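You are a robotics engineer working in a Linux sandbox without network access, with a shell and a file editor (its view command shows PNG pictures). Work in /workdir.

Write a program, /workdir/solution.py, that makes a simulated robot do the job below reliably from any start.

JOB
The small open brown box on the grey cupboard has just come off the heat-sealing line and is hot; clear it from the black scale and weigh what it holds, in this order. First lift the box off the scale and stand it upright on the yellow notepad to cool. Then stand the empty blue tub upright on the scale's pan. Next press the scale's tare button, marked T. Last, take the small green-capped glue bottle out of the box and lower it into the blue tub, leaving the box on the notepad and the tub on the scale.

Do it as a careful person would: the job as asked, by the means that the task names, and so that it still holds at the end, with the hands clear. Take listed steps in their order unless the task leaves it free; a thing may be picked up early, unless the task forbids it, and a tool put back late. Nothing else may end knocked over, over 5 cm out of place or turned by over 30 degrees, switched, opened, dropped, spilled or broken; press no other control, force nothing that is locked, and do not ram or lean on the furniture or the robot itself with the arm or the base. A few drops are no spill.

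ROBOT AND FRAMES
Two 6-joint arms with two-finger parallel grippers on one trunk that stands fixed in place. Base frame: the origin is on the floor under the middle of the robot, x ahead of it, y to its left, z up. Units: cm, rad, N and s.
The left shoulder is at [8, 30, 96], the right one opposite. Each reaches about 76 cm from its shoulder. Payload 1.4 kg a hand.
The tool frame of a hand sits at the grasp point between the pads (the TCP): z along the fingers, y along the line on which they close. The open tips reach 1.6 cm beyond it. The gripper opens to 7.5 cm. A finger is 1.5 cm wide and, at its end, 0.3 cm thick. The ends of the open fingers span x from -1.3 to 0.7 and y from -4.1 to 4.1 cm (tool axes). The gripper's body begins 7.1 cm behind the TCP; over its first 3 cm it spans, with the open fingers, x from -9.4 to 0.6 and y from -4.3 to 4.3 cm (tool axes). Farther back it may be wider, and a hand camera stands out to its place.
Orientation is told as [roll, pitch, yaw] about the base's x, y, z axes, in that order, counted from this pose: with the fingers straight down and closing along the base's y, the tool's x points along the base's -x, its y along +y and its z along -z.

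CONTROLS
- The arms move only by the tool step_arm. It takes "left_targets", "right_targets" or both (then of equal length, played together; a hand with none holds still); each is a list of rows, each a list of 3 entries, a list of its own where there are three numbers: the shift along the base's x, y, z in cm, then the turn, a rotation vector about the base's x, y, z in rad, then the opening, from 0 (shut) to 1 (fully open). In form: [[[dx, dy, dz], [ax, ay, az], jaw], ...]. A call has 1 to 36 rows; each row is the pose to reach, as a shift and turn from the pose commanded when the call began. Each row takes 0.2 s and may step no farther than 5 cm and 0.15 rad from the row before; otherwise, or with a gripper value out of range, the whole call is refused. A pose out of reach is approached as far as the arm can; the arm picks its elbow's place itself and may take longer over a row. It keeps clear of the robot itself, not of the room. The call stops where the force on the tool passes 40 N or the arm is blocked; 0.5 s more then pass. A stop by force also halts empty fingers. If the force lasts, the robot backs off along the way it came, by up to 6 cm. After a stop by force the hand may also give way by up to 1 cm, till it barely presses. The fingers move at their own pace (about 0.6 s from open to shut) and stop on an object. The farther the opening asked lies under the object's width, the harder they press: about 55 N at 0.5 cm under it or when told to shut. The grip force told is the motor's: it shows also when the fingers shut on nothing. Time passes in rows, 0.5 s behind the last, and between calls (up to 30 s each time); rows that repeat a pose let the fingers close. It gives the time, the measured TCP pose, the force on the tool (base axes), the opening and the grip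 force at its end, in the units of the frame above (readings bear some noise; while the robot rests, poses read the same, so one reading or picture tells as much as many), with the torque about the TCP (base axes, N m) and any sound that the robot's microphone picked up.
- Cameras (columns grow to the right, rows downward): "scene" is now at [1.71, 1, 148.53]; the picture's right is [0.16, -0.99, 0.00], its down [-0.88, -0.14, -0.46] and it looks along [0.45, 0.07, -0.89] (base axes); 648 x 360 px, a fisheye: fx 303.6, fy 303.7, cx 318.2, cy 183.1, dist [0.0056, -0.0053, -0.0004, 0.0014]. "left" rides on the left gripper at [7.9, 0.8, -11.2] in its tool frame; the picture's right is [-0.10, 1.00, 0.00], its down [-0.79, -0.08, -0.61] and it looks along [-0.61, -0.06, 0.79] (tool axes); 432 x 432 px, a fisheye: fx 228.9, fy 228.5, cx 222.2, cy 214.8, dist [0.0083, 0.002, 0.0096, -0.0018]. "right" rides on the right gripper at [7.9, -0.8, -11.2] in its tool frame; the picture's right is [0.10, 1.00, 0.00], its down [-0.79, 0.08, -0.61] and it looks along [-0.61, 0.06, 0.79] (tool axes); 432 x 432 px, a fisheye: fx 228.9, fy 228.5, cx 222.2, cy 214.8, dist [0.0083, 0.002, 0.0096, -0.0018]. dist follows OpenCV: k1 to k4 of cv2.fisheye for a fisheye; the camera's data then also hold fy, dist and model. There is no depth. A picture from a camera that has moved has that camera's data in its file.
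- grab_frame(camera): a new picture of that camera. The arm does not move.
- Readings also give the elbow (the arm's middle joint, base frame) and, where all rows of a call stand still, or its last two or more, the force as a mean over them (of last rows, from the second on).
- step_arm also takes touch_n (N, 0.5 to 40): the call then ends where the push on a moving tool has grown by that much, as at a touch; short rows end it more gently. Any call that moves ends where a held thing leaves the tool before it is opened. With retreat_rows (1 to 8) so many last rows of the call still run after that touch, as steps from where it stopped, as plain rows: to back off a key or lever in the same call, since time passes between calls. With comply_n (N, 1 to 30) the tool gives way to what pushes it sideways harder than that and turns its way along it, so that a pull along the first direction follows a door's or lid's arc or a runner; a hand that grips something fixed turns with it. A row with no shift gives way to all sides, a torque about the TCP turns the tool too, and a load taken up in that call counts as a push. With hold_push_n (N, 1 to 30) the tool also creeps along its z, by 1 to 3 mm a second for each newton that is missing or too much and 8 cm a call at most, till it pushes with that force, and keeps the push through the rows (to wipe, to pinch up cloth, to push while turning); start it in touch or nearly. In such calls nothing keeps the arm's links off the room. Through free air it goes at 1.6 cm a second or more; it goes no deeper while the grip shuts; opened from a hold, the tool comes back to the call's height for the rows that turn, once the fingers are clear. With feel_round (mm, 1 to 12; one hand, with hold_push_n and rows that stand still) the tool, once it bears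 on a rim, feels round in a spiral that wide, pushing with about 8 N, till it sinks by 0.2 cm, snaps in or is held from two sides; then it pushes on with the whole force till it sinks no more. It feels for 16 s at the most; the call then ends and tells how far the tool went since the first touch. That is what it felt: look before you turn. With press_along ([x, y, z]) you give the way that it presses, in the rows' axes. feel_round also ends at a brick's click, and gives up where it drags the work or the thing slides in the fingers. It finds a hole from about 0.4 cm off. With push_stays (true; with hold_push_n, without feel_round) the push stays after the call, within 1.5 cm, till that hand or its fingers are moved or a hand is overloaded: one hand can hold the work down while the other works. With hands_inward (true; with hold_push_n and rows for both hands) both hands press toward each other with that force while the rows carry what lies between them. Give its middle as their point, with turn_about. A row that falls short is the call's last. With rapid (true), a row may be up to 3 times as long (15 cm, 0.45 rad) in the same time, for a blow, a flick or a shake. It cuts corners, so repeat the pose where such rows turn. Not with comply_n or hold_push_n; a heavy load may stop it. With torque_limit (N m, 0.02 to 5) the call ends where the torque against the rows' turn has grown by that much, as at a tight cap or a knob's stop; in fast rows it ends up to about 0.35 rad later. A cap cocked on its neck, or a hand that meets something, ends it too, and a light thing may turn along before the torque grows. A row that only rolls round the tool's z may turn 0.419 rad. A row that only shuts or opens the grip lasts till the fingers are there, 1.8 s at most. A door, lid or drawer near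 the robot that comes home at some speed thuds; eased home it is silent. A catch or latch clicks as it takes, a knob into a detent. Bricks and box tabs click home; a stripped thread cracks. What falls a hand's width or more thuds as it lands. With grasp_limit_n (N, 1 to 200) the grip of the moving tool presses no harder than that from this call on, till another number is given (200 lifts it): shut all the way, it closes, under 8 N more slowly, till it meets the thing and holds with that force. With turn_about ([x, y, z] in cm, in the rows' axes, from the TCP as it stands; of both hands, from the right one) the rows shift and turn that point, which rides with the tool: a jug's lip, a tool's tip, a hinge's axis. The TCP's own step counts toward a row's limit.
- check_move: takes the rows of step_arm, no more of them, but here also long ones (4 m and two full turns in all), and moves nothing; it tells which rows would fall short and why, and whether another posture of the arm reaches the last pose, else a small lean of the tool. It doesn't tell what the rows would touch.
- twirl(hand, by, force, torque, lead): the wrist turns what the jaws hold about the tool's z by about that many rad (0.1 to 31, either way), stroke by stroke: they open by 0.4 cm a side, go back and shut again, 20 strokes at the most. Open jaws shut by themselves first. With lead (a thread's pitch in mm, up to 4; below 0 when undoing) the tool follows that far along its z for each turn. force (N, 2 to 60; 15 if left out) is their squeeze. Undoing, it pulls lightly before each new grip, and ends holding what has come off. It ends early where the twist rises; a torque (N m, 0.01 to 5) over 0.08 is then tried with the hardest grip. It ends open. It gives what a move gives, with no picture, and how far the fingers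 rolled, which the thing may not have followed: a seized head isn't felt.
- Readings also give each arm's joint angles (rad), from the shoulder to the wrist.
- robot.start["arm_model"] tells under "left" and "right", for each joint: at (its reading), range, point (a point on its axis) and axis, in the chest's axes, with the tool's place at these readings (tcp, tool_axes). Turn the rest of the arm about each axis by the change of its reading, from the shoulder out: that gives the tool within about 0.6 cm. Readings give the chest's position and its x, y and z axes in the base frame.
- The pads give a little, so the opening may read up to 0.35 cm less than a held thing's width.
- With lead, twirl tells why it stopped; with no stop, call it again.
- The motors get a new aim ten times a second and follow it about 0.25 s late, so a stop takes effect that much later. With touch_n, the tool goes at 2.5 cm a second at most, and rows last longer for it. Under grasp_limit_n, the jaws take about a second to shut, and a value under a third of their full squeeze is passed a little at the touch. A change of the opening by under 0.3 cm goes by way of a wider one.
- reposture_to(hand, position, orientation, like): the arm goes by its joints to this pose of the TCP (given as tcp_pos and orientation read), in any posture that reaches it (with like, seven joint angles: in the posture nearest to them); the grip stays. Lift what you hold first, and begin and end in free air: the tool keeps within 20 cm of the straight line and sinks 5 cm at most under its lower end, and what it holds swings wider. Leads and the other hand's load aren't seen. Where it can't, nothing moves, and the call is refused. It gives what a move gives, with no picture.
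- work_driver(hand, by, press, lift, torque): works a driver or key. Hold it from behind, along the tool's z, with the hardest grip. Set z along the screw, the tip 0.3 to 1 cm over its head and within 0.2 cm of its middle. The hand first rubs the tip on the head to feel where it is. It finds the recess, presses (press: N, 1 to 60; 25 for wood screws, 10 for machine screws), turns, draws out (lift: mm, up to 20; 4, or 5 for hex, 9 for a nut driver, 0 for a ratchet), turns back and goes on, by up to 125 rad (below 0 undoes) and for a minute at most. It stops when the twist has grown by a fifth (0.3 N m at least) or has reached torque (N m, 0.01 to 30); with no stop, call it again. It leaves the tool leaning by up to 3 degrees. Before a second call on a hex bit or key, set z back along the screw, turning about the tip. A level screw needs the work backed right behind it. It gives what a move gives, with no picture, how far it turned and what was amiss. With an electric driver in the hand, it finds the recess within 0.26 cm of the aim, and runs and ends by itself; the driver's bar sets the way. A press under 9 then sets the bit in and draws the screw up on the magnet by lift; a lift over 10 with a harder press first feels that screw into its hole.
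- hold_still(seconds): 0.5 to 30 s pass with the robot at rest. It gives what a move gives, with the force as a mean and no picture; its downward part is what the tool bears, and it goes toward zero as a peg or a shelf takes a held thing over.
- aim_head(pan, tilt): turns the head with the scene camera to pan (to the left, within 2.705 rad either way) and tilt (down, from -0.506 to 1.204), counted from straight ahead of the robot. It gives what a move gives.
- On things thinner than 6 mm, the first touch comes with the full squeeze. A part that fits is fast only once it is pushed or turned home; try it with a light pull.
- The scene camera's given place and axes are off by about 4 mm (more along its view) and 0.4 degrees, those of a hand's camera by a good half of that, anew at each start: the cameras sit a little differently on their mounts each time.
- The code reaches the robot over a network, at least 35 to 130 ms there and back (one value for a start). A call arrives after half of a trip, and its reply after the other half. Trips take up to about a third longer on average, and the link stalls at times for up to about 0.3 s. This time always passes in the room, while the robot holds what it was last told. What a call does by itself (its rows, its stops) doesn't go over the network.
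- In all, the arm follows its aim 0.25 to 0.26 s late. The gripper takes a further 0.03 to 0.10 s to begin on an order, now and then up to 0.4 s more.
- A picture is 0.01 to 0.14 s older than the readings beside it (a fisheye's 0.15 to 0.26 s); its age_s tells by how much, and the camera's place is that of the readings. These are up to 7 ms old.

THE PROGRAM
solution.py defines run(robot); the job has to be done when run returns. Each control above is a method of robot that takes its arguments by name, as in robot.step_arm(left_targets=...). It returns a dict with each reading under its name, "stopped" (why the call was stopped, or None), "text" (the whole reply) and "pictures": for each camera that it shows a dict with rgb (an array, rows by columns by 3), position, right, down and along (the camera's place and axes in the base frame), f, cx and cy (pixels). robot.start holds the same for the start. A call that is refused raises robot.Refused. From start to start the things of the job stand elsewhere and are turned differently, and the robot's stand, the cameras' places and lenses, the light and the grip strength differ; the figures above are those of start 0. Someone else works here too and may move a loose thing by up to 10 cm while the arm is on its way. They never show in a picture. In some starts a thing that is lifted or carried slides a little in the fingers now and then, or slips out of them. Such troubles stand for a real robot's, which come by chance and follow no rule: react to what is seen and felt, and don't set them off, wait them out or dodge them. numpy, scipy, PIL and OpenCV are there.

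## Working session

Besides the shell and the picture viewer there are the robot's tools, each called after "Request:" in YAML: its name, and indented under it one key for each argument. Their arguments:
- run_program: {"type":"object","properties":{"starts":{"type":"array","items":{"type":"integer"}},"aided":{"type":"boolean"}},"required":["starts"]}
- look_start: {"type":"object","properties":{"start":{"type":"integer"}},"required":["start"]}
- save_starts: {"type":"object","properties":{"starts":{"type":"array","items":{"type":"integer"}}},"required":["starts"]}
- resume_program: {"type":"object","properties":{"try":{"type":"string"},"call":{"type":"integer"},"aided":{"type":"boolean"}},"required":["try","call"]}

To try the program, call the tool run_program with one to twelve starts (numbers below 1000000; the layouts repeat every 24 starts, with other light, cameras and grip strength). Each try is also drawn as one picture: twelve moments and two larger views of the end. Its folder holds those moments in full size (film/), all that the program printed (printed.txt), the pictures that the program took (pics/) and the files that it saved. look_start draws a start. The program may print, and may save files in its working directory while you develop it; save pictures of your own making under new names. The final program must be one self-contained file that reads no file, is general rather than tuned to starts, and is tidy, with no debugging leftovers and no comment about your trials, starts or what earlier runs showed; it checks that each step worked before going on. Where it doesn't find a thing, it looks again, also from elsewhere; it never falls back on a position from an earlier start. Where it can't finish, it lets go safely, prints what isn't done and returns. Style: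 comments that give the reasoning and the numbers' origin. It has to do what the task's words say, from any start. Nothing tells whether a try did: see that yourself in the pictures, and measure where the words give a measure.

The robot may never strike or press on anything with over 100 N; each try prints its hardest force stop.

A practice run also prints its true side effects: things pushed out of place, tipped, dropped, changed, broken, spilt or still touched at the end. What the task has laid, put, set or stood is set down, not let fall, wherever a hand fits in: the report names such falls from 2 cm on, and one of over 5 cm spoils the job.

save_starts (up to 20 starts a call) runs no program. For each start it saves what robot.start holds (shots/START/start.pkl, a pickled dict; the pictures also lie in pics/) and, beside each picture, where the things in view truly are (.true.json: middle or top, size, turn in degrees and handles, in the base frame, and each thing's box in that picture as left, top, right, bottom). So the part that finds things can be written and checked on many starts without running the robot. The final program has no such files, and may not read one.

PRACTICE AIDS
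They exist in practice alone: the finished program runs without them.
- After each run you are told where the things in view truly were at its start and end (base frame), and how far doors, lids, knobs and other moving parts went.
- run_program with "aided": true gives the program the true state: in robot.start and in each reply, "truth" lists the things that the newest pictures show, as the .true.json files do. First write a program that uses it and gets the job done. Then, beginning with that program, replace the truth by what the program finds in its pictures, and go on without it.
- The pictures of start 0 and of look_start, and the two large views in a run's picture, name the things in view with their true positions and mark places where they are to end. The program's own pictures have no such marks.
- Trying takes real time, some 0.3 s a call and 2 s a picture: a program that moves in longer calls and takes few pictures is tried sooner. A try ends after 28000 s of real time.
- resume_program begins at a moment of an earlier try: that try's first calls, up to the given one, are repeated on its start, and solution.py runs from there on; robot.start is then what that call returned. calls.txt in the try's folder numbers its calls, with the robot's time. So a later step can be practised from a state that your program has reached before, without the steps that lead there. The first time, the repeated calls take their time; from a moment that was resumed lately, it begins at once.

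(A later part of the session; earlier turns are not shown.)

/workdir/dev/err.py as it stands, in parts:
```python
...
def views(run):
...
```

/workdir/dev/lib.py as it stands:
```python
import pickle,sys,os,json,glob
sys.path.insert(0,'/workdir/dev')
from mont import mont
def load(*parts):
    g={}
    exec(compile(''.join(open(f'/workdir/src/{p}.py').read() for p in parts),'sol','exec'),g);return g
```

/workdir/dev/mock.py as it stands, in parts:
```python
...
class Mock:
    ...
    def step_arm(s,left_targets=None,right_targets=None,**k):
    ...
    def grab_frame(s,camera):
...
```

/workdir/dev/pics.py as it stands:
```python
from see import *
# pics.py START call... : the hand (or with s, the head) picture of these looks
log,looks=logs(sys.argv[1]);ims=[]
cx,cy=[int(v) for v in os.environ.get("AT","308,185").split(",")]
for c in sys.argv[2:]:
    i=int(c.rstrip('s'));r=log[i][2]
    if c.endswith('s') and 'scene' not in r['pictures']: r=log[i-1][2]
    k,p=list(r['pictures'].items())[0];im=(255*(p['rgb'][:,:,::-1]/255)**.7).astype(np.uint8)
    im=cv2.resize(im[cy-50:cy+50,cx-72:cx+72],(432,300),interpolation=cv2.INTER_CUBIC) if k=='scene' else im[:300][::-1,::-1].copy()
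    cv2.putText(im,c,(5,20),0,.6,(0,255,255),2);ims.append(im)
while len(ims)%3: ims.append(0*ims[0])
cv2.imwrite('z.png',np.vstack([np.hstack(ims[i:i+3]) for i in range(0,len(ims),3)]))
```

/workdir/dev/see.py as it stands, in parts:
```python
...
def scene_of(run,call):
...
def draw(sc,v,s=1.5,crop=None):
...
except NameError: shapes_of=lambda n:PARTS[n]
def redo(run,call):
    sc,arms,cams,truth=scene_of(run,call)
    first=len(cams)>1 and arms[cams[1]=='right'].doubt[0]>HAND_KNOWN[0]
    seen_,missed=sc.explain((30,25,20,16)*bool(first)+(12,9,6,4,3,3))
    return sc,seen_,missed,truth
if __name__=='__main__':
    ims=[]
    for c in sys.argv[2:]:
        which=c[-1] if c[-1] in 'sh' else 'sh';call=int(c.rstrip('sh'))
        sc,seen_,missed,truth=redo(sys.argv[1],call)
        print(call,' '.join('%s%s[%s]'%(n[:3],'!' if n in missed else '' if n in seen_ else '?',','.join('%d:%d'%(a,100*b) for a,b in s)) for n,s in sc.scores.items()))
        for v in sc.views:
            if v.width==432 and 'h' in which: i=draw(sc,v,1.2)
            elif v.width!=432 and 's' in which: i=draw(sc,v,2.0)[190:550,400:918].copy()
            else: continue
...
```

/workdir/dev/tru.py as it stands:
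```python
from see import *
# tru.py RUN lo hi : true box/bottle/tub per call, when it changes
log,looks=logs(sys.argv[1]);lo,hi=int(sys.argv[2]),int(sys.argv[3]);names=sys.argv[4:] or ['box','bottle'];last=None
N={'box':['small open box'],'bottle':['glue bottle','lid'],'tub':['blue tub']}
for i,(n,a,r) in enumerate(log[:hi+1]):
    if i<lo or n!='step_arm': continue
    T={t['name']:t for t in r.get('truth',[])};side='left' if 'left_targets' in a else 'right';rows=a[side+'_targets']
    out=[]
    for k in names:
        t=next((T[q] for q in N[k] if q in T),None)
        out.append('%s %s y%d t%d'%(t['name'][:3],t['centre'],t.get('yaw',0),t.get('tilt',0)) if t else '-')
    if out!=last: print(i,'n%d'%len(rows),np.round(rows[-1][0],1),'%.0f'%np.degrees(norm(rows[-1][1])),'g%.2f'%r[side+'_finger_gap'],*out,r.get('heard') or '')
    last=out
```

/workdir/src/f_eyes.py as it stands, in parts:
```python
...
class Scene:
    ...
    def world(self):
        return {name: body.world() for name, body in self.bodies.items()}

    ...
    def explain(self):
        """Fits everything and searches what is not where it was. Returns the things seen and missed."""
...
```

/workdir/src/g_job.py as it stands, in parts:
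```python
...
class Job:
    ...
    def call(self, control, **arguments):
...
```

Request:
resume_program:
  try: "015_start215"
  call: 110
  aided: true

```text
start 215: the program ran to its end; ended at 169 s after 24 calls; force stops 0; side effects: open box is still touched; picture: runs/016_start215/film.png
truly, at the start (base frame, cm): small open box middle [64.8, 16.3, 89.9], turned 0.0 degrees; notepad middle [65.8, -21.1, 82.4], turned 129.0 degrees; blue tub middle [68.3, 40.2, 86.4], turned 134.0 degrees; kitchen scale pan top [64.8, 16.3, 83.8], turned -90.0 degrees; kitchen scale tare button middle [54.4, 10.8, 83.9], slid to -0.0 (shut 0.0, open 0.2); glue bottle middle [64.8, 16.3, 89.4], turned 0.0 degrees; blue tray top [68.3, 40.2, 82.4], turned 134.0 degrees; label backing sheet middle [57.0, 31.0, 82.0], turned 0.0 degrees; shipping label middle [57.0, 28.3, 82.0], turned 0.0 degrees; shipping label middle [57.0, 33.7, 82.0], turned 0.0 degrees; shipping label middle [57.0, 22.9, 82.0], turned 0.0 degrees; crossed-out label middle [57.0, 39.1, 82.1], turned 0.0 degrees; kitchen scale middle [63.0, 16.3, 82.9], turned -90.0 degrees; lid middle [64.8, 16.3, 94.0], turned 0.0 degrees; left grey cupboard door middle [47.7, 47.3, 65.0], turned to 0.0 degrees (shut 0.0, open 108.0); right grey cupboard door middle [47.7, -7.3, 65.0], turned to 0.0 degrees (shut 0.0, open 108.0)
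truly, at the end (base frame, cm): small open box middle [61.3, 0.7, 93.2], turned -11.0 degrees; notepad middle [65.8, -21.1, 82.4], turned 129.0 degrees; blue tub middle [68.3, 40.2, 86.4], turned 134.0 degrees; kitchen scale pan top [64.8, 16.3, 83.8], turned -90.0 degrees; kitchen scale tare button middle [54.4, 10.8, 83.9], slid to -0.0 (shut 0.0, open 0.2); blue tray top [68.3, 40.2, 82.4], turned 134.0 degrees; lid middle [61.3, 0.7, 97.3], turned -11.0 degrees; kitchen scale middle [63.0, 16.3, 82.9], turned -90.0 degrees; shipping label middle [57.0, 22.9, 82.0], turned 0.0 degrees; shipping label middle [57.0, 28.3, 82.0], turned 0.0 degrees; label backing sheet middle [57.0, 31.0, 82.0], turned 0.0 degrees; right grey cupboard door middle [47.7, -7.3, 65.0], turned to 0.0 degrees (shut 0.0, open 108.0); shipping label middle [57.0, 33.7, 82.0], turned 0.0 degrees; crossed-out label middle [57.0, 39.1, 82.1], turned 0.0 degrees
truly, parts that move: kitchen scale tare button slides from 0 (shut) to 2 (open) mm: -0 at the start, -0 to -0 on the way, -0 at the end; left grey cupboard door turns from 0 (shut) to 108 (open) degrees: 0 at the start, 0 to 0 on the way, 0 at the end; right grey cupboard door turns from 0 (shut) to 108 (open) degrees: 0 at the start, 0 to 0 on the way, 0 at the end
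0 163.8 [54.74, 3.4, 96.06] [-0.08, -0.956, 1.417] [('sma', [61.3, 0.6, 90.8], 1), ('lid', [61.3, 0.7, 94.9], 1)] 
  None None None [('sma', [61.3, 0.6, 90.8], 1), ('lid', [61.3, 0.7, 94.9], 1)] 
  None None None [('sma', [61.3, 0.6, 90.8], 1), ('lid', [61.3, 0.7, 94.9], 1)] 
  None None None [('sma', [61.3, 0.6, 90.8], 1), ('lid', [61.3, 0.7, 94.9], 1)] 
1 164.8 [54.69, 3.36, 96.48] [-0.075, -0.955, 1.412] [('sma', [61.2, 0.6, 91.2], 1), ('lid', [61.2, 0.7, 95.3], 1)] 
  None None None [('sma', [61.2, 0.6, 91.3], 1), ('lid', [61.2, 0.7, 95.3], 1)] 
  None None None [('sma', [61.2, 0.6, 91.3], 1), ('lid', [61.2, 0.7, 95.3], 1)] 
  None None None [('sma', [61.2, 0.6, 91.3], 1), ('lid', [61.2, 0.7, 95.3], 1)] 
2 165.9 [54.73, 3.4, 97.11] [-0.078, -0.955, 1.415] [('sma', [61.2, 0.6, 91.9], 1), ('lid', [61.3, 0.7, 95.9], 1)] 
  None None None [('sma', [61.2, 0.6, 91.9], 1), ('lid', [61.3, 0.7, 95.9], 1)] 
  None None None [('sma', [61.2, 0.6, 91.9], 1), ('lid', [61.3, 0.7, 95.9], 1)] 
  None None None [('sma', [61.2, 0.6, 91.9], 1), ('lid', [61.3, 0.7, 95.9], 1)] 
3 166.9 [54.71, 3.42, 97.71] [-0.084, -0.957, 1.419] [('sma', [61.2, 0.6, 92.5], 0), ('lid', [61.3, 0.7, 96.5], 0)] 
  None None None [('sma', [61.2, 0.6, 92.5], 0), ('lid', [61.3, 0.7, 96.5], 0)] 
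  None None None [('sma', [61.2, 0.6, 92.5], 0), ('lid', [61.3, 0.7, 96.5], 0)] 
  None None None [('sma', [61.2, 0.6, 92.5], 0), ('lid', [61.3, 0.7, 96.5], 0)] 
4 168.0 [54.66, 3.44, 98.15] [-0.082, -0.957, 1.419] [('sma', [61.2, 0.6, 92.9], 0), ('lid', [61.2, 0.7, 96.9], 1)] 
  None None None [('sma', [61.2, 0.6, 92.9], 1), ('lid', [61.2, 0.7, 96.9], 1)] 
  None None None [('sma', [61.2, 0.6, 92.9], 0), ('lid', [61.2, 0.7, 96.9], 1)] 
  None None None [('sma', [61.2, 0.6, 92.9], 0), ('lid', [61.2, 0.7, 96.9], 1)] 
5 169.0 [54.74, 3.45, 98.48] [-0.08, -0.956, 1.417] [('sma', [61.3, 0.7, 93.2], 1), ('lid', [61.3, 0.7, 97.3], 1)] 
  None None None [('sma', [61.3, 0.7, 93.2], 1), ('lid', [61.3, 0.7, 97.3], 1)] 
  None None None [('sma', [61.3, 0.7, 93.2], 1), ('lid', [61.3, 0.7, 97.3], 1)] 
  None None None [('sma', [61.3, 0.7, 93.2], 1), ('lid', [61.3, 0.7, 97.3], 1)]
```

```bash
cd /workdir; cat > solution.py <<'E'
import numpy as np
def run(robot):
    def get(r):
        T={t['name']:t for t in r.get('truth',[])};b,l=T.get('small open box'),T.get('lid')
        return b and (b['centre'],b.get('tilt',0)), l and b and (np.round(np.array(l['centre'])-b['centre'],1).tolist(),l.get('tilt',0))
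    for n in (30,18,12,9,7,6,5,4,3):
        for z in (3,-3):
            e=(1-np.cos(np.linspace(0,np.pi,n+1)[1:]))/2
            r=robot.step_arm(right_targets=[[[0,0,z*k],[0,0,0],0] for k in e])
            g=get(robot.grab_frame(camera='left'))
            print(n,z,r['right_tcp_pos'],get(r)[0],g,r.get('heard') or '')
            if g[1] and g[1][1]>20: return
E
```

```text
(no output)
```

Request:
resume_program:
  try: "015_start215"
  call: 110
  aided: true

```text
start 215: the program ran to its end; ended at 213 s after 36 calls; force stops 0; side effects: open box is still touched; picture: runs/017_start215/film.png
truly, at the start (base frame, cm): small open box middle [64.8, 16.3, 89.9], turned 0.0 degrees; notepad middle [65.8, -21.1, 82.4], turned 129.0 degrees; blue tub middle [68.3, 40.2, 86.4], turned 134.0 degrees; kitchen scale pan top [64.8, 16.3, 83.8], turned -90.0 degrees; kitchen scale tare button middle [54.4, 10.8, 83.9], slid to -0.0 (shut 0.0, open 0.2); glue bottle middle [64.8, 16.3, 89.4], turned 0.0 degrees; blue tray top [68.3, 40.2, 82.4], turned 134.0 degrees; label backing sheet middle [57.0, 31.0, 82.0], turned 0.0 degrees; shipping label middle [57.0, 28.3, 82.0], turned 0.0 degrees; shipping label middle [57.0, 33.7, 82.0], turned 0.0 degrees; shipping label middle [57.0, 22.9, 82.0], turned 0.0 degrees; crossed-out label middle [57.0, 39.1, 82.1], turned 0.0 degrees; kitchen scale middle [63.0, 16.3, 82.9], turned -90.0 degrees; lid middle [64.8, 16.3, 94.0], turned 0.0 degrees; left grey cupboard door middle [47.7, 47.3, 65.0], turned to 0.0 degrees (shut 0.0, open 108.0); right grey cupboard door middle [47.7, -7.3, 65.0], turned to 0.0 degrees (shut 0.0, open 108.0)
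truly, at the end (base frame, cm): small open box middle [61.0, 0.9, 88.7], turned -11.0 degrees; notepad middle [65.8, -21.1, 82.4], turned 129.0 degrees; blue tub middle [68.3, 40.2, 86.4], turned 134.0 degrees; kitchen scale pan top [64.8, 16.3, 83.8], turned -90.0 degrees; kitchen scale tare button middle [54.4, 10.8, 83.9], slid to -0.0 (shut 0.0, open 0.2); blue tray top [68.3, 40.2, 82.4], turned 134.0 degrees; lid middle [61.1, 0.8, 92.8], turned -11.0 degrees; kitchen scale middle [63.0, 16.3, 82.9], turned -90.0 degrees; shipping label middle [57.0, 22.9, 82.0], turned 0.0 degrees; shipping label middle [57.0, 28.3, 82.0], turned 0.0 degrees; right grey cupboard door middle [47.7, -7.3, 65.0], turned to 0.0 degrees (shut 0.0, open 108.0); label backing sheet middle [57.0, 31.0, 82.0], turned 0.0 degrees; shipping label middle [57.0, 33.7, 82.0], turned 0.0 degrees; crossed-out label middle [57.0, 39.1, 82.1], turned 0.0 degrees
truly, parts that move: kitchen scale tare button slides from 0 (shut) to 2 (open) mm: -0 at the start, -0 to -0 on the way, -0 at the end; left grey cupboard door turns from 0 (shut) to 108 (open) degrees: 0 at the start, 0 to 0 on the way, 0 at the end; right grey cupboard door turns from 0 (shut) to 108 (open) degrees: 0 at the start, 0 to 0 on the way, 0 at the end
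30 3 [54.7, 3.43, 98.52] ([61.2, 0.7, 93.3], 1) (([61.2, 0.7, 93.3], 1), ([0.0, 0.0, 4.0], 1)) 
30 -3 [54.68, 3.47, 94.87] ([61.1, 0.7, 89.5], 2) (([61.1, 0.7, 89.5], 2), ([0.1, 0.1, 4.0], 2)) 
18 3 [54.67, 3.48, 98.36] ([61.1, 0.7, 93.1], 1) (([61.1, 0.7, 93.1], 1), ([0.1, 0.1, 4.0], 1)) 
18 -3 [54.64, 3.46, 94.73] ([61.0, 0.7, 89.3], 2) (([61.0, 0.7, 89.3], 2), ([0.1, 0.1, 4.1], 2)) 
12 3 [54.64, 3.48, 98.43] ([61.1, 0.7, 93.2], 1) (([61.1, 0.7, 93.2], 1), ([0.1, 0.1, 4.0], 1)) 
12 -3 [54.62, 3.44, 94.56] ([61.0, 0.7, 89.1], 2) (([61.0, 0.7, 89.1], 2), ([0.1, 0.1, 4.1], 2)) 
9 3 [54.72, 3.48, 98.52] ([61.2, 0.8, 93.3], 1) (([61.2, 0.8, 93.3], 1), ([0.0, 0.0, 4.0], 1)) 
9 -3 [54.74, 3.52, 94.97] ([61.1, 0.7, 89.6], 2) (([61.1, 0.7, 89.6], 2), ([0.1, 0.1, 4.1], 2)) 
7 3 [54.67, 3.5, 98.35] ([61.1, 0.7, 93.1], 1) (([61.1, 0.7, 93.1], 1), ([0.1, 0.1, 4.0], 1)) 
7 -3 [54.7, 3.52, 94.84] ([61.1, 0.7, 89.5], 2) (([61.1, 0.7, 89.5], 2), ([0.1, 0.1, 4.0], 2)) 
6 3 [54.71, 3.51, 98.59] ([61.2, 0.8, 93.3], 1) (([61.2, 0.8, 93.3], 1), ([0.0, 0.0, 4.1], 1)) 
6 -3 [54.63, 3.47, 94.59] ([61.0, 0.7, 89.2], 2) (([61.0, 0.7, 89.2], 2), ([0.1, 0.1, 4.1], 2)) 
5 3 [54.66, 3.54, 98.41] ([61.1, 0.8, 93.1], 1) (([61.1, 0.8, 93.1], 1), ([0.1, 0.0, 4.0], 1)) 
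5 -3 [54.61, 3.44, 94.56] ([60.9, 0.8, 88.5], 2) (([60.9, 0.8, 88.5], 2), ([0.1, -0.1, 4.0], 2)) 
4 3 [54.69, 3.49, 98.27] ([61.2, 0.9, 92.3], 3) (([61.2, 0.9, 92.3], 3), ([0.0, -0.1, 4.0], 3)) 
4 -3 [54.65, 3.52, 94.73] ([61.0, 0.9, 88.6], 2) (([61.0, 0.9, 88.6], 2), ([0.1, -0.1, 4.1], 2)) 
3 3 [54.67, 3.5, 98.42] ([61.2, 0.9, 92.5], 3) (([61.2, 0.9, 92.5], 3), ([0.0, -0.1, 4.1], 3)) 
3 -3 [54.75, 3.36, 94.78] ([61.0, 0.9, 88.7], 2) (([61.0, 0.9, 88.7], 2), ([0.1, -0.1, 4.1], 2))
```

```bash
cd /workdir; python3 - <<'E'
import pickle,numpy as np
log,_=pickle.load(open('runs/014_start215/log.pkl','rb'))
rows=log[107][1]['right_targets'];print(rows)
open('solution.py','w').write('''
import numpy as np
ROWS=%r
def get(r):
    T={t['name']:t for t in r.get('truth',[])};b,l=T.get('small open box'),T.get('lid')
    return b and (b['centre'],b.get('tilt',0)), l and b and (np.round(np.array(l['centre'])-b['centre'],1).tolist(),l.get('tilt',0))
def run(robot):
    r=robot.step_arm(right_targets=ROWS)
    print(r['text']);print(get(r))
    for k in range(5): print(get(robot.grab_frame(camera='left')))
'''%rows)
E
```

```text
[[[0.005936893462749049, 0.006259147632194418, 0.23487530944054308], [2.468626681166926e-07, -1.2740062129667637e-08, -1.693688035886541e-06], 0.0], [[0.021510611788868317, 0.02267820631953954, 0.851002570934866], [8.944352888157721e-07, -4.6159920563985935e-08, -6.136587435836599e-06], 0.0], [[0.04135698000988642, 0.043601834044656895, 1.6361643573860818], [1.719669469319031e-06, -8.874851774372274e-08, -1.1798396363796144e-05], 0.0], [[0.05969194141503312, 0.06293201589573233, 2.3615318851402645], [2.482057664541126e-06, -1.2809376604778532e-07, -1.702902833743429e-05], 0.0], [[0.07222450732005929, 0.07614484861741677, 2.857345110271646], [3.003175767312415e-06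, -1.5498757326801046e-07, -2.0604342104724582e-05], 0.0], [[0.07663543458695443, 0.08079520071344115, 3.0318501629952976], [3.186587054849685e-06, -1.6445304334630761e-07, -2.1862699659223585e-05], 0.0]]
```

Request:
resume_program:
  try: "015_start215"
  call: 110
  aided: true

```text
start 215: the program ran to its end; ended at 165 s after 6 calls; force stops 0; side effects: open box is still touched; picture: runs/018_start215/film.png
truly, at the start (base frame, cm): small open box middle [64.8, 16.3, 89.9], turned 0.0 degrees; notepad middle [65.8, -21.1, 82.4], turned 129.0 degrees; blue tub middle [68.3, 40.2, 86.4], turned 134.0 degrees; kitchen scale pan top [64.8, 16.3, 83.8], turned -90.0 degrees; kitchen scale tare button middle [54.4, 10.8, 83.9], slid to -0.0 (shut 0.0, open 0.2); glue bottle middle [64.8, 16.3, 89.4], turned 0.0 degrees; blue tray top [68.3, 40.2, 82.4], turned 134.0 degrees; label backing sheet middle [57.0, 31.0, 82.0], turned 0.0 degrees; shipping label middle [57.0, 28.3, 82.0], turned 0.0 degrees; shipping label middle [57.0, 33.7, 82.0], turned 0.0 degrees; shipping label middle [57.0, 22.9, 82.0], turned 0.0 degrees; crossed-out label middle [57.0, 39.1, 82.1], turned 0.0 degrees; kitchen scale middle [63.0, 16.3, 82.9], turned -90.0 degrees; lid middle [64.8, 16.3, 94.0], turned 0.0 degrees; left grey cupboard door middle [47.7, 47.3, 65.0], turned to 0.0 degrees (shut 0.0, open 108.0); right grey cupboard door middle [47.7, -7.3, 65.0], turned to 0.0 degrees (shut 0.0, open 108.0)
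truly, at the end (base frame, cm): small open box middle [61.4, 0.7, 93.4], turned -11.0 degrees; notepad middle [65.8, -21.1, 82.4], turned 129.0 degrees; blue tub middle [68.3, 40.2, 86.4], turned 134.0 degrees; kitchen scale pan top [64.8, 16.3, 83.8], turned -90.0 degrees; kitchen scale tare button middle [54.4, 10.8, 83.9], slid to -0.0 (shut 0.0, open 0.2); blue tray top [68.3, 40.2, 82.4], turned 134.0 degrees; lid middle [61.4, 0.7, 97.5], turned -11.0 degrees; kitchen scale middle [63.0, 16.3, 82.9], turned -90.0 degrees; shipping label middle [57.0, 22.9, 82.0], turned 0.0 degrees; shipping label middle [57.0, 28.3, 82.0], turned 0.0 degrees; label backing sheet middle [57.0, 31.0, 82.0], turned 0.0 degrees; right grey cupboard door middle [47.7, -7.3, 65.0], turned to 0.0 degrees (shut 0.0, open 108.0); shipping label middle [57.0, 33.7, 82.0], turned 0.0 degrees; crossed-out label middle [57.0, 39.1, 82.1], turned 0.0 degrees
truly, parts that move: kitchen scale tare button slides from 0 (shut) to 2 (open) mm: -0 at the start, -0 to -0 on the way, -0 at the end; left grey cupboard door turns from 0 (shut) to 108 (open) degrees: 0 at the start, 0 to 0 on the way, 0 at the end; right grey cupboard door turns from 0 (shut) to 108 (open) degrees: 0 at the start, 0 to 0 on the way, 0 at the end
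t: 164.8
left_tcp_pos: [51.09, 20.95, 115.71]
left_orientation: [0.014, -0.812, -0.826]
left_contact_force: [-2.4, 0.0, -2.5]
left_wrist_torque: [0.01, -0.05, 0.01]
left_finger_gap: 7.5
left_finger_force: 0.1
left_joint angles: [0.066, 0.635, 0.0, 0.328, 1.518, 1.059, -0.574]
left_elbow: [23.53, 28.6, 117.39]
right_tcp_pos: [54.84, 3.48, 98.66]
right_orientation: [-0.085, -0.956, 1.42]
right_contact_force: [-8.6, -4.5, -2.7]
right_wrist_torque: [0.08, -0.03, 0.06]
right_finger_gap: 0.21
right_finger_force: 55.6
right_joint angles: [0.463, 0.806, 0.0, 0.89, 0.693, 0.906, -0.642]
right_elbow: [24.94, -20.52, 114.55]
right joints allow a turn about the tool's z of: [2.793, -1.396]
chest position: [-0.02, -0.01, 95.99]
chest axes: [[1.0, 0.0, 0.0], [0.0, 1.0, 0.0], [0.0, 0.0, 1.0]]
head pan, tilt: [0.098, 0.752]
(([61.4, 0.7, 93.4], 0), ([0.0, 0.0, 4.1], 0))
(([61.4, 0.7, 93.4], 0), ([0.0, 0.0, 4.1], 0))
(([61.4, 0.7, 93.4], 0), ([0.0, 0.0, 4.1], 0))
(([61.4, 0.7, 93.4], 0), ([0.0, 0.0, 4.1], 0))
(([61.4, 0.7, 93.4], 0), ([0.0, 0.0, 4.1], 0))
(([61.4, 0.7, 93.4], 0), ([0.0, 0.0, 4.1], 0))
```

```bash
cd /workdir/dev; export OMP_NUM_THREADS=1; ln -sfn /workdir/runs/014_start215 /tmp/r215; AT=350,170 python3 pics.py 203 62s 79s 164s; cp z.png z1.png;  AT=370,170 python3 pics.py 107 75s 133s 219s; python3 -c "
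import cv2,numpy as np
cv2.imwrite('z.png',np.vstack([cv2.imread('z1.png'),cv2.imread('z.png')]))"; python3 tru.py 203 70 80 box bottle | cut -c1-150;  python3 tru.py 107 115 134 box bottle | cut -c1-150
```

```text
70 n3 [-0.  -0.  -0.4] 0 g0.23 sma [68.3, -4.3, 89.1] y-6 t2 lid [68.2, -4.2, 93.2] y-6 t2 
72 n7 [0 0 0] 0 g2.94 sma [68.4, -4.3, 88.9] y-6 t0 lid [68.4, -4.3, 92.9] y-6 t0 
77 n22 [-31.6  43.2   7.5] 18 g2.94 sma [68.4, -4.3, 88.9] y-6 t0 - 
115 n3 [ 0.1 -0.  -0.4] 1 g0.22 sma [70.3, -13.5, 91.0] y5 t1 lid [70.4, -13.6, 95.0] y5 t1 
116 n3 [ 0.  -0.  -0.4] 0 g0.22 sma [70.4, -13.6, 90.8] y5 t1 lid [70.5, -13.7, 94.9] y5 t1 
117 n3 [ 0.   0.  -0.4] 0 g0.22 sma [70.5, -13.6, 90.7] y5 t1 lid [70.6, -13.6, 94.8] y5 t1 
118 n3 [-0.   0.  -0.4] 0 g0.22 sma [70.6, -13.6, 90.2] y5 t1 lid [70.6, -13.6, 94.3] y5 t1 
119 n3 [-0.1  0.  -0.4] 0 g0.22 sma [70.5, -13.6, 89.8] y5 t1 lid [70.6, -13.7, 93.8] y5 t1 
120 n3 [-0.   0.  -0.4] 0 g0.22 sma [70.4, -13.6, 89.2] y5 t1 lid [70.5, -13.7, 93.3] y5 t1 
121 n3 [ 0.   0.  -0.4] 0 g0.22 sma [70.5, -13.6, 89.0] y5 t1 lid [70.6, -13.7, 93.1] y5 t1 
122 n3 [ 0.   0.  -0.4] 0 g0.22 sma [70.7, -13.6, 89.0] y5 t1 lid [70.7, -13.7, 93.0] y5 t1 
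123 n3 [-0.  -0.  -0.4] 0 g0.22 sma [70.8, -13.6, 89.0] y5 t1 lid [70.8, -13.6, 93.0] y5 t1 
125 n7 [0 0 0] 0 g2.94 sma [70.8, -13.5, 88.9] y5 t0 lid [70.8, -13.5, 92.9] y5 t0 
131 n17 [-33.5 -26.1   9. ] 14 g2.94 sma [70.8, -13.5, 88.9] y5 t0 - 
```

View /workdir/dev/z.png

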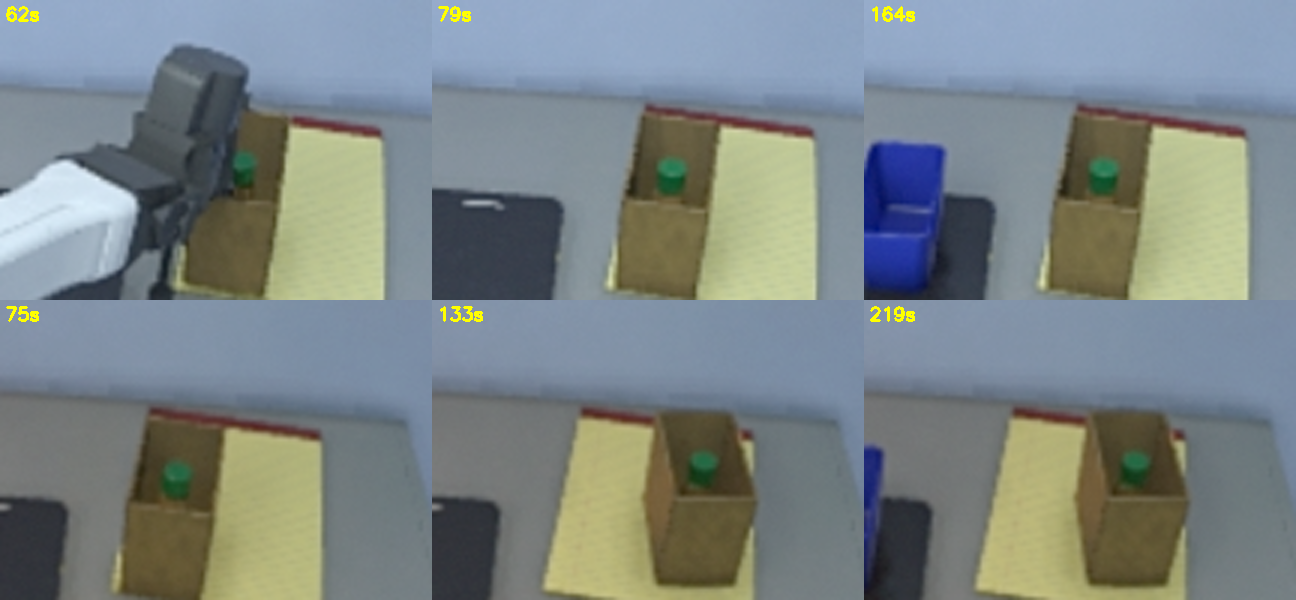

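```bash
cd /workdir/dev; export OMP_NUM_THREADS=1; python3 - <<'E'
import re
s=open('see.py').read()
s=s[:s.index('def redo')]+'''def redo(run,call):
    sc,arms,cams,truth=scene_of(run,call)
    return sc,sc.explain(),truth
if __name__=='__main__':
    # see.py START call[s] ... ; AT=col,row zooms on the head's picture
    ims=[];cx,cy=[int(v) for v in os.environ.get("AT","330,185").split(",")]
    for c in sys.argv[2:]:
        sc,res,truth=redo(sys.argv[1],int(c.rstrip('s')))
        print(c,res,{n:(b.world()[:3,3].round(1).tolist(),sc.scores[n].round(2).tolist()) for n,b in sc.bodies.items()})
        im=draw(sc,sc.views[0],6)[6*(cy-38):6*(cy+37),6*(cx-54):6*(cx+54)] if c.endswith('s') else draw(sc,sc.views[-1])
        cv2.putText(im,c,(5,20),0,.6,(0,255,255),2);ims.append(im)
    while len(ims)%2: ims.append(0*ims[0])
    cv2.imwrite('z.png',np.vstack([np.hstack(ims[i:i+2]) for i in range(0,len(ims),2)]))
'''
open('see.py','w').write(s)
E
AT=335,180 python3 see.py 203 7s 164s
```

```text
7s ({'box', 'pad', 'tub', 'scale', 'bottle'}, set()) {'scale': ([63.6, 15.2, 82.0], [[65.0, 0.98]]), 'pad': ([77.5, -10.4, 82.0], [[100.0, 0.88]]), 'box': ([65.2, 15.0, 83.8], [[38.0, 0.95]]), 'tub': ([69.4, 44.5, 82.0], [[52.0, 1.0]]), 'bottle': ([65.2, 15.2, 84.1], [[15.0, 1.0]])}
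164s ({'box', 'pad', 'tub', 'scale', 'bottle'}, set()) {'scale': ([63.6, 15.2, 82.0], [[69.0, 1.0]]), 'pad': ([77.5, -10.5, 82.0], [[55.0, 0.85]]), 'box': ([70.1, -4.1, 82.8], [[58.0, 0.98]]), 'tub': ([65.8, 15.5, 83.8], [[45.0, 0.98]]), 'bottle': ([68.8, -3.9, 83.1], [[11.0, 1.0]])}
```

View /workdir/dev/z.png

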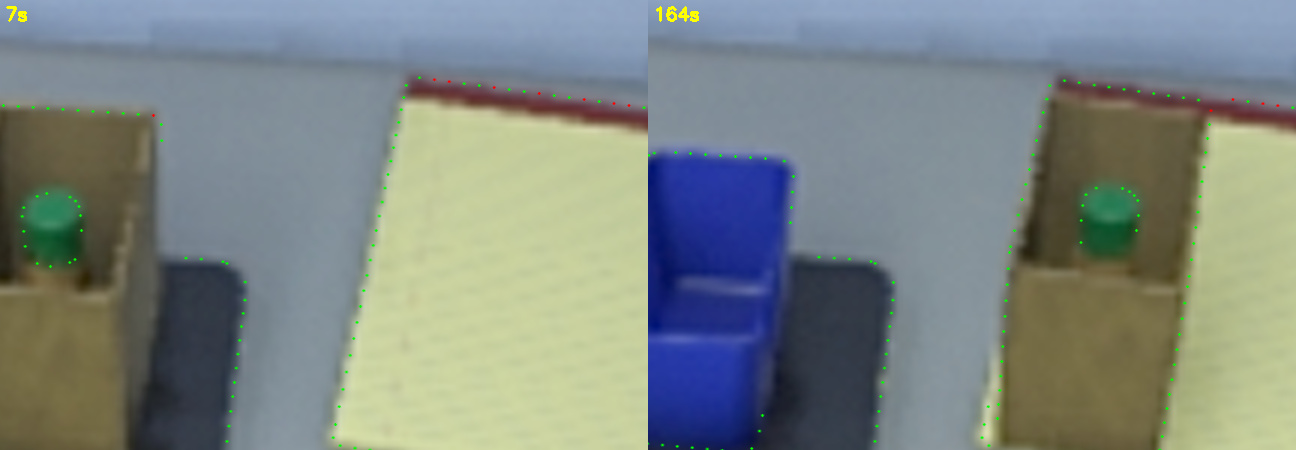

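```bash
cd /workdir/dev; export OMP_NUM_THREADS=1; rm -rf ../src_old3; cp -r ../src ../src_old3; cat sub.py; cat pl.py; cat rp.sh; cat worst.py; cat replay.py
```

```text
def sub(f,a,b,n=1):
    f='/workdir/src/'+f+'.py';s=open(f).read(); assert s.count(a)>=1,(f,a); assert n==0 or s.count(a)==n,(f,a,s.count(a)); open(f,'w').write(s.replace(a,b))
from lib import *
import time
globals().update(load('a_geom','b_things','c_vision','d_arm','e_plan','f_eyes','g_job'))
np.set_printoptions(precision=2,suppress=True,linewidth=200)
def true_world(s):
    T={}
    for c in ['scene','left','right']:
        for t in json.load(open(f'/workdir/shots/{s%24}/pics/000_{c}.true.json'))['things']: T.setdefault(t['name'],t)
    def st(n,z,dy=0): t=T[n];return standing(t['centre'][0],t['centre'][1],z,rad(t['yaw']+dy))
    return dict(box=st('small open box',83.8),tub=st('blue tub',82),pad=st('notepad',82,90),scale=st('kitchen scale',82,90),bottle=st('small open box',84.1))

def desc(m,w,name):
    t=m.goal@m.grip;p=w[name]@m.grip
    where='tub' if name=='bottle' and holder_of(w,m.goal)=='tub' else {82.0:'table',82.8:'pad',83.8:'pan'}.get(round(m.goal[2,3],1))
    ex=' m%.1f'%margin_on('pad',w['pad'],name,m.goal) if where=='pad' else ''
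    if name=='bottle': ex+=' g%.1f'%m.gap
    way=carrying_way(m.arm,w,name,way_out(m.arm,w[name],m.grip,holder_at(w,name,w[name])),m.grip,m.goal);ex+=' w%.1f'%way.price
    return '%s %s>%s%s p%.0f d%.1f s%.1f/%.1f (%.1f)'%(name,m.arm.name[0],where,ex,np.degrees(np.arccos(-p[2,2])),{'box':12.2,'tub':8.8,'bottle':11}[name]-m.grip[2,3],m.arm.posture(p)[0],m.arm.posture(t)[0],m.price)
if __name__=='__main__':
  arms=[Arm('left'),Arm('right')]
  for s in map(int,sys.argv[1:]):
    w=true_world(s);out=[];t=time.time()
    for name in ('box','tub','bottle'):
        for k in range(3):
            m=plan_move(arms,w,name,arms)
            if m is None: out.append(name+' NONE');break
            out.append(desc(m,w,name))
            if name=='box': w['bottle']=m.goal@inv(w['box'])@w['bottle']
            w[name]=m.goal
            if {'box':lambda:margin_on('pad',w['pad'],name,m.goal)>.9,'tub':lambda:m.goal[2,3]>83.7,'bottle':lambda:holder_of(w,m.goal)=='tub'}[name](): break
    print(s,' | '.join(out),'%.0fs'%(time.time()-t),flush=True)
#!/bin/bash
# rp.sh RUNS... [NAME=value]: replay in two processes
export OMP_NUM_THREADS=1; cd /workdir/dev; python3 replay.py "$@"
import pickle,numpy as np,sys
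O=pickle.load(open('replay.pkl','rb'));lim=float(sys.argv[1]) if len(sys.argv)>1 else 1.0;last={}
for o in O:
    bad=[n for n,e in o['E'].items() if np.linalg.norm(e)>lim]
    tilt=np.ndim(o['post']) and np.degrees(np.linalg.norm(o['post'][3:5]))>2.2
    key=(o['d'],tuple(bad),bool(tilt))
    if (bad or tilt) and key!=last: print(o['d'][9:],o['call'],o['arm'],o['held'],{n:o['E'][n].round(1).tolist() for n in bad},'TILT' if tilt else '',' '.join('%s[%s]'%(n[:3],','.join('%d:%d'%(p,100*q) for p,q in s)) for n,s in o['scores'].items()))
    last=key
"""replay.py RUN... [NAME=value ...]: the current estimator on logged runs"""
from lib import *
import io,contextlib,cv2
G=load('a_geom','b_things','c_vision','d_arm','e_plan','f_eyes','g_job')
for a in sys.argv[1:]:
    if '=' in a: exec(a,G)
globals().update(G);np.set_printoptions(precision=2,suppress=True,linewidth=200)
TN={"box":("small open box",6.1),"tub":("blue tub",4.4),"pad":("notepad",.4),"scale":("kitchen scale",.9),"bottle":("lid",9.9)}
try: HANDS={(d,x['call']):x for d,_,o in pickle.load(open('/workdir/dev/hands.pkl','rb')) for x in o}
except Exception: HANDS={}
class Stub:
    def __init__(s,log): s.log=log;s.start=log[0][2];s.i=0
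    def __getattr__(s,n):
        def call(**k):
            s.i+=1;assert s.log[s.i][0]==n,(s.i,n,s.log[s.i][0]);return s.log[s.i][2]
        return call
def replay(d,upto=9999,verbose=False):
    log,looks=pickle.load(open(d+'/log.pkl','rb'));lk=dict(looks);st=Stub(log);job=G['Job'](st);A={a.name:a for a in job.arms};out=[];bias=None;scene=None
    begins={c-len(v[2]):c for c,v in looks}
    while st.i<min(len(log)-1,upto):
        i=st.i+1;nm,a,r=log[i]
        if i in begins:
            c=begins[i];cams=lk[c][2];arm=A[cams[1]] if len(cams)>1 else None;prior=arm and arm.at()
            try: scene=job.look(arm)
            except Setback: st.i=c;continue
            T={t['name']:t for k in range(i,c+1) for t in log[k][2].get('truth',[])};E={}
            for n,(tn,h) in TN.items():
                if tn in T and n in job.world: E[n]=put(job.world[n],np.array([[0,0,h]]))[0]-T[tn]['centre']
            if bias is None: bias=np.mean([E[n] for n in E if n!='bottle'],0) if E else np.zeros(3)
            E={n:e-bias for n,e in E.items()};x=HANDS.get((d,c));good=x and x['good']>.85 and x['n']>40
            o=dict(d=os.path.basename(d),call=c,E=E,arm=arm and arm.name,held=job.held and job.held.name,missed=set(job.missed),seen=set(job.seen),scores=scene.scores,
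                prior=good and change_between(x['true'],prior),post=good and change_between(x['true'],arm.at()),
                lean=job.held and TN[job.held.name][0] in T and (np.degrees(lean_of(job.world[job.held.name])),T[TN[job.held.name][0]].get('tilt',0)))
            out.append(o)
            if verbose: print(c,o['arm'],o['held'],' '.join('%s%s[%s]%s'%(n[:3],'!' if n in job.missed else '' if n in job.seen else '?',','.join('%d:%d'%(p,100*q) for p,q in s),E[n].round(1) if n in E and norm(E[n])>.4 else '') for n,s in scene.scores.items()),np.round(o['lean'],1) if o['lean'] else '')
        elif nm=='grab_frame':
            st.i=i;arm=A[a['camera']];m=mount_of(arm,r['pictures'][arm.name]);arm.mount=arm.mount if m is None else m
        else:
            arm=nm=='step_arm' and A['left' if 'left_targets' in a else 'right'];rows=arm and a[arm.name+'_targets']
            if arm and job.held and job.held.arm is arm and rows[-1][2]>0: job.held=None
            job.call(nm,**a)
            if arm and rows[0][2]>0 and rows[-1][2]==0 and arm.gap>.08:
                n='bottle' if arm.gap>1.5 else min(('box','tub'),key=lambda n:gap_to(n,put(inv(job.world[n]),arm.at()[None,:3,3]))[0])
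                job.held=Held(arm,n,inv(job.world[n])@arm.at(),3,job.world[n])
    return out,job,scene
def runs_of(args):
    return sorted(sum([glob.glob('/workdir/runs/%s_start*'%r) if len(r)==3 and r[0]=='0' else [sorted(glob.glob('/workdir/runs/*_start%s'%r))[-1]] for r in args if '=' not in r and r!='-v'],[]))
def only_looks(d): return replay(d,verbose='-v' in sys.argv)[0]
if __name__=='__main__':
    import multiprocessing as mp
    with mp.Pool(1 if '-v' in sys.argv else 2) as p: O=sum(p.map(only_looks,runs_of(sys.argv[1:]),1),[])
    pickle.dump(O,open('/workdir/dev/replay.pkl','wb'))
    P=lambda v:np.percentile(v,[50,90,97,100]) if len(v) else ''
    print('looks',len(O))
    for n in TN: print(n,'rest',P([norm(o['E'][n]) for o in O if n in o['E'] and n!=o['held'] and not(n=='bottle' and o['held']=='box')]),'held',P([norm(o['E'][n]) for o in O if n in o['E'] and n==o['held']]))
    print('box-bottle',P([norm(o['E']['box']-o['E']['bottle']) for o in O if 'box' in o['E'] and 'bottle' in o['E'] and o['call']<100]))
    print('held-support',P([norm((o['E'][o['held']]-o['E'][s])) for o in O if o['held'] in o['E'] for s in [{'box':'pad','tub':'scale','bottle':'tub'}[o['held']]] if s in o['E']]))
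    print('lean err',P([abs(np.subtract(*o['lean'])) for o in O if o['lean'] and o['held']!='bottle']))
    for k in('prior','post'): print(k,'tilt',P([np.degrees(norm(o[k][3:5])) for o in O if np.ndim(o[k]) and o['call']>20]))
    print('missed',[(o['d'][9:],o['call'],*o['missed']) for o in O if o['missed']]);print('unseen in survey',[(o['d'][9:],o['call'],*(set(THINGS)-o['seen'])) for o in O if not o['arm'] and len(o['seen'])<5])
```

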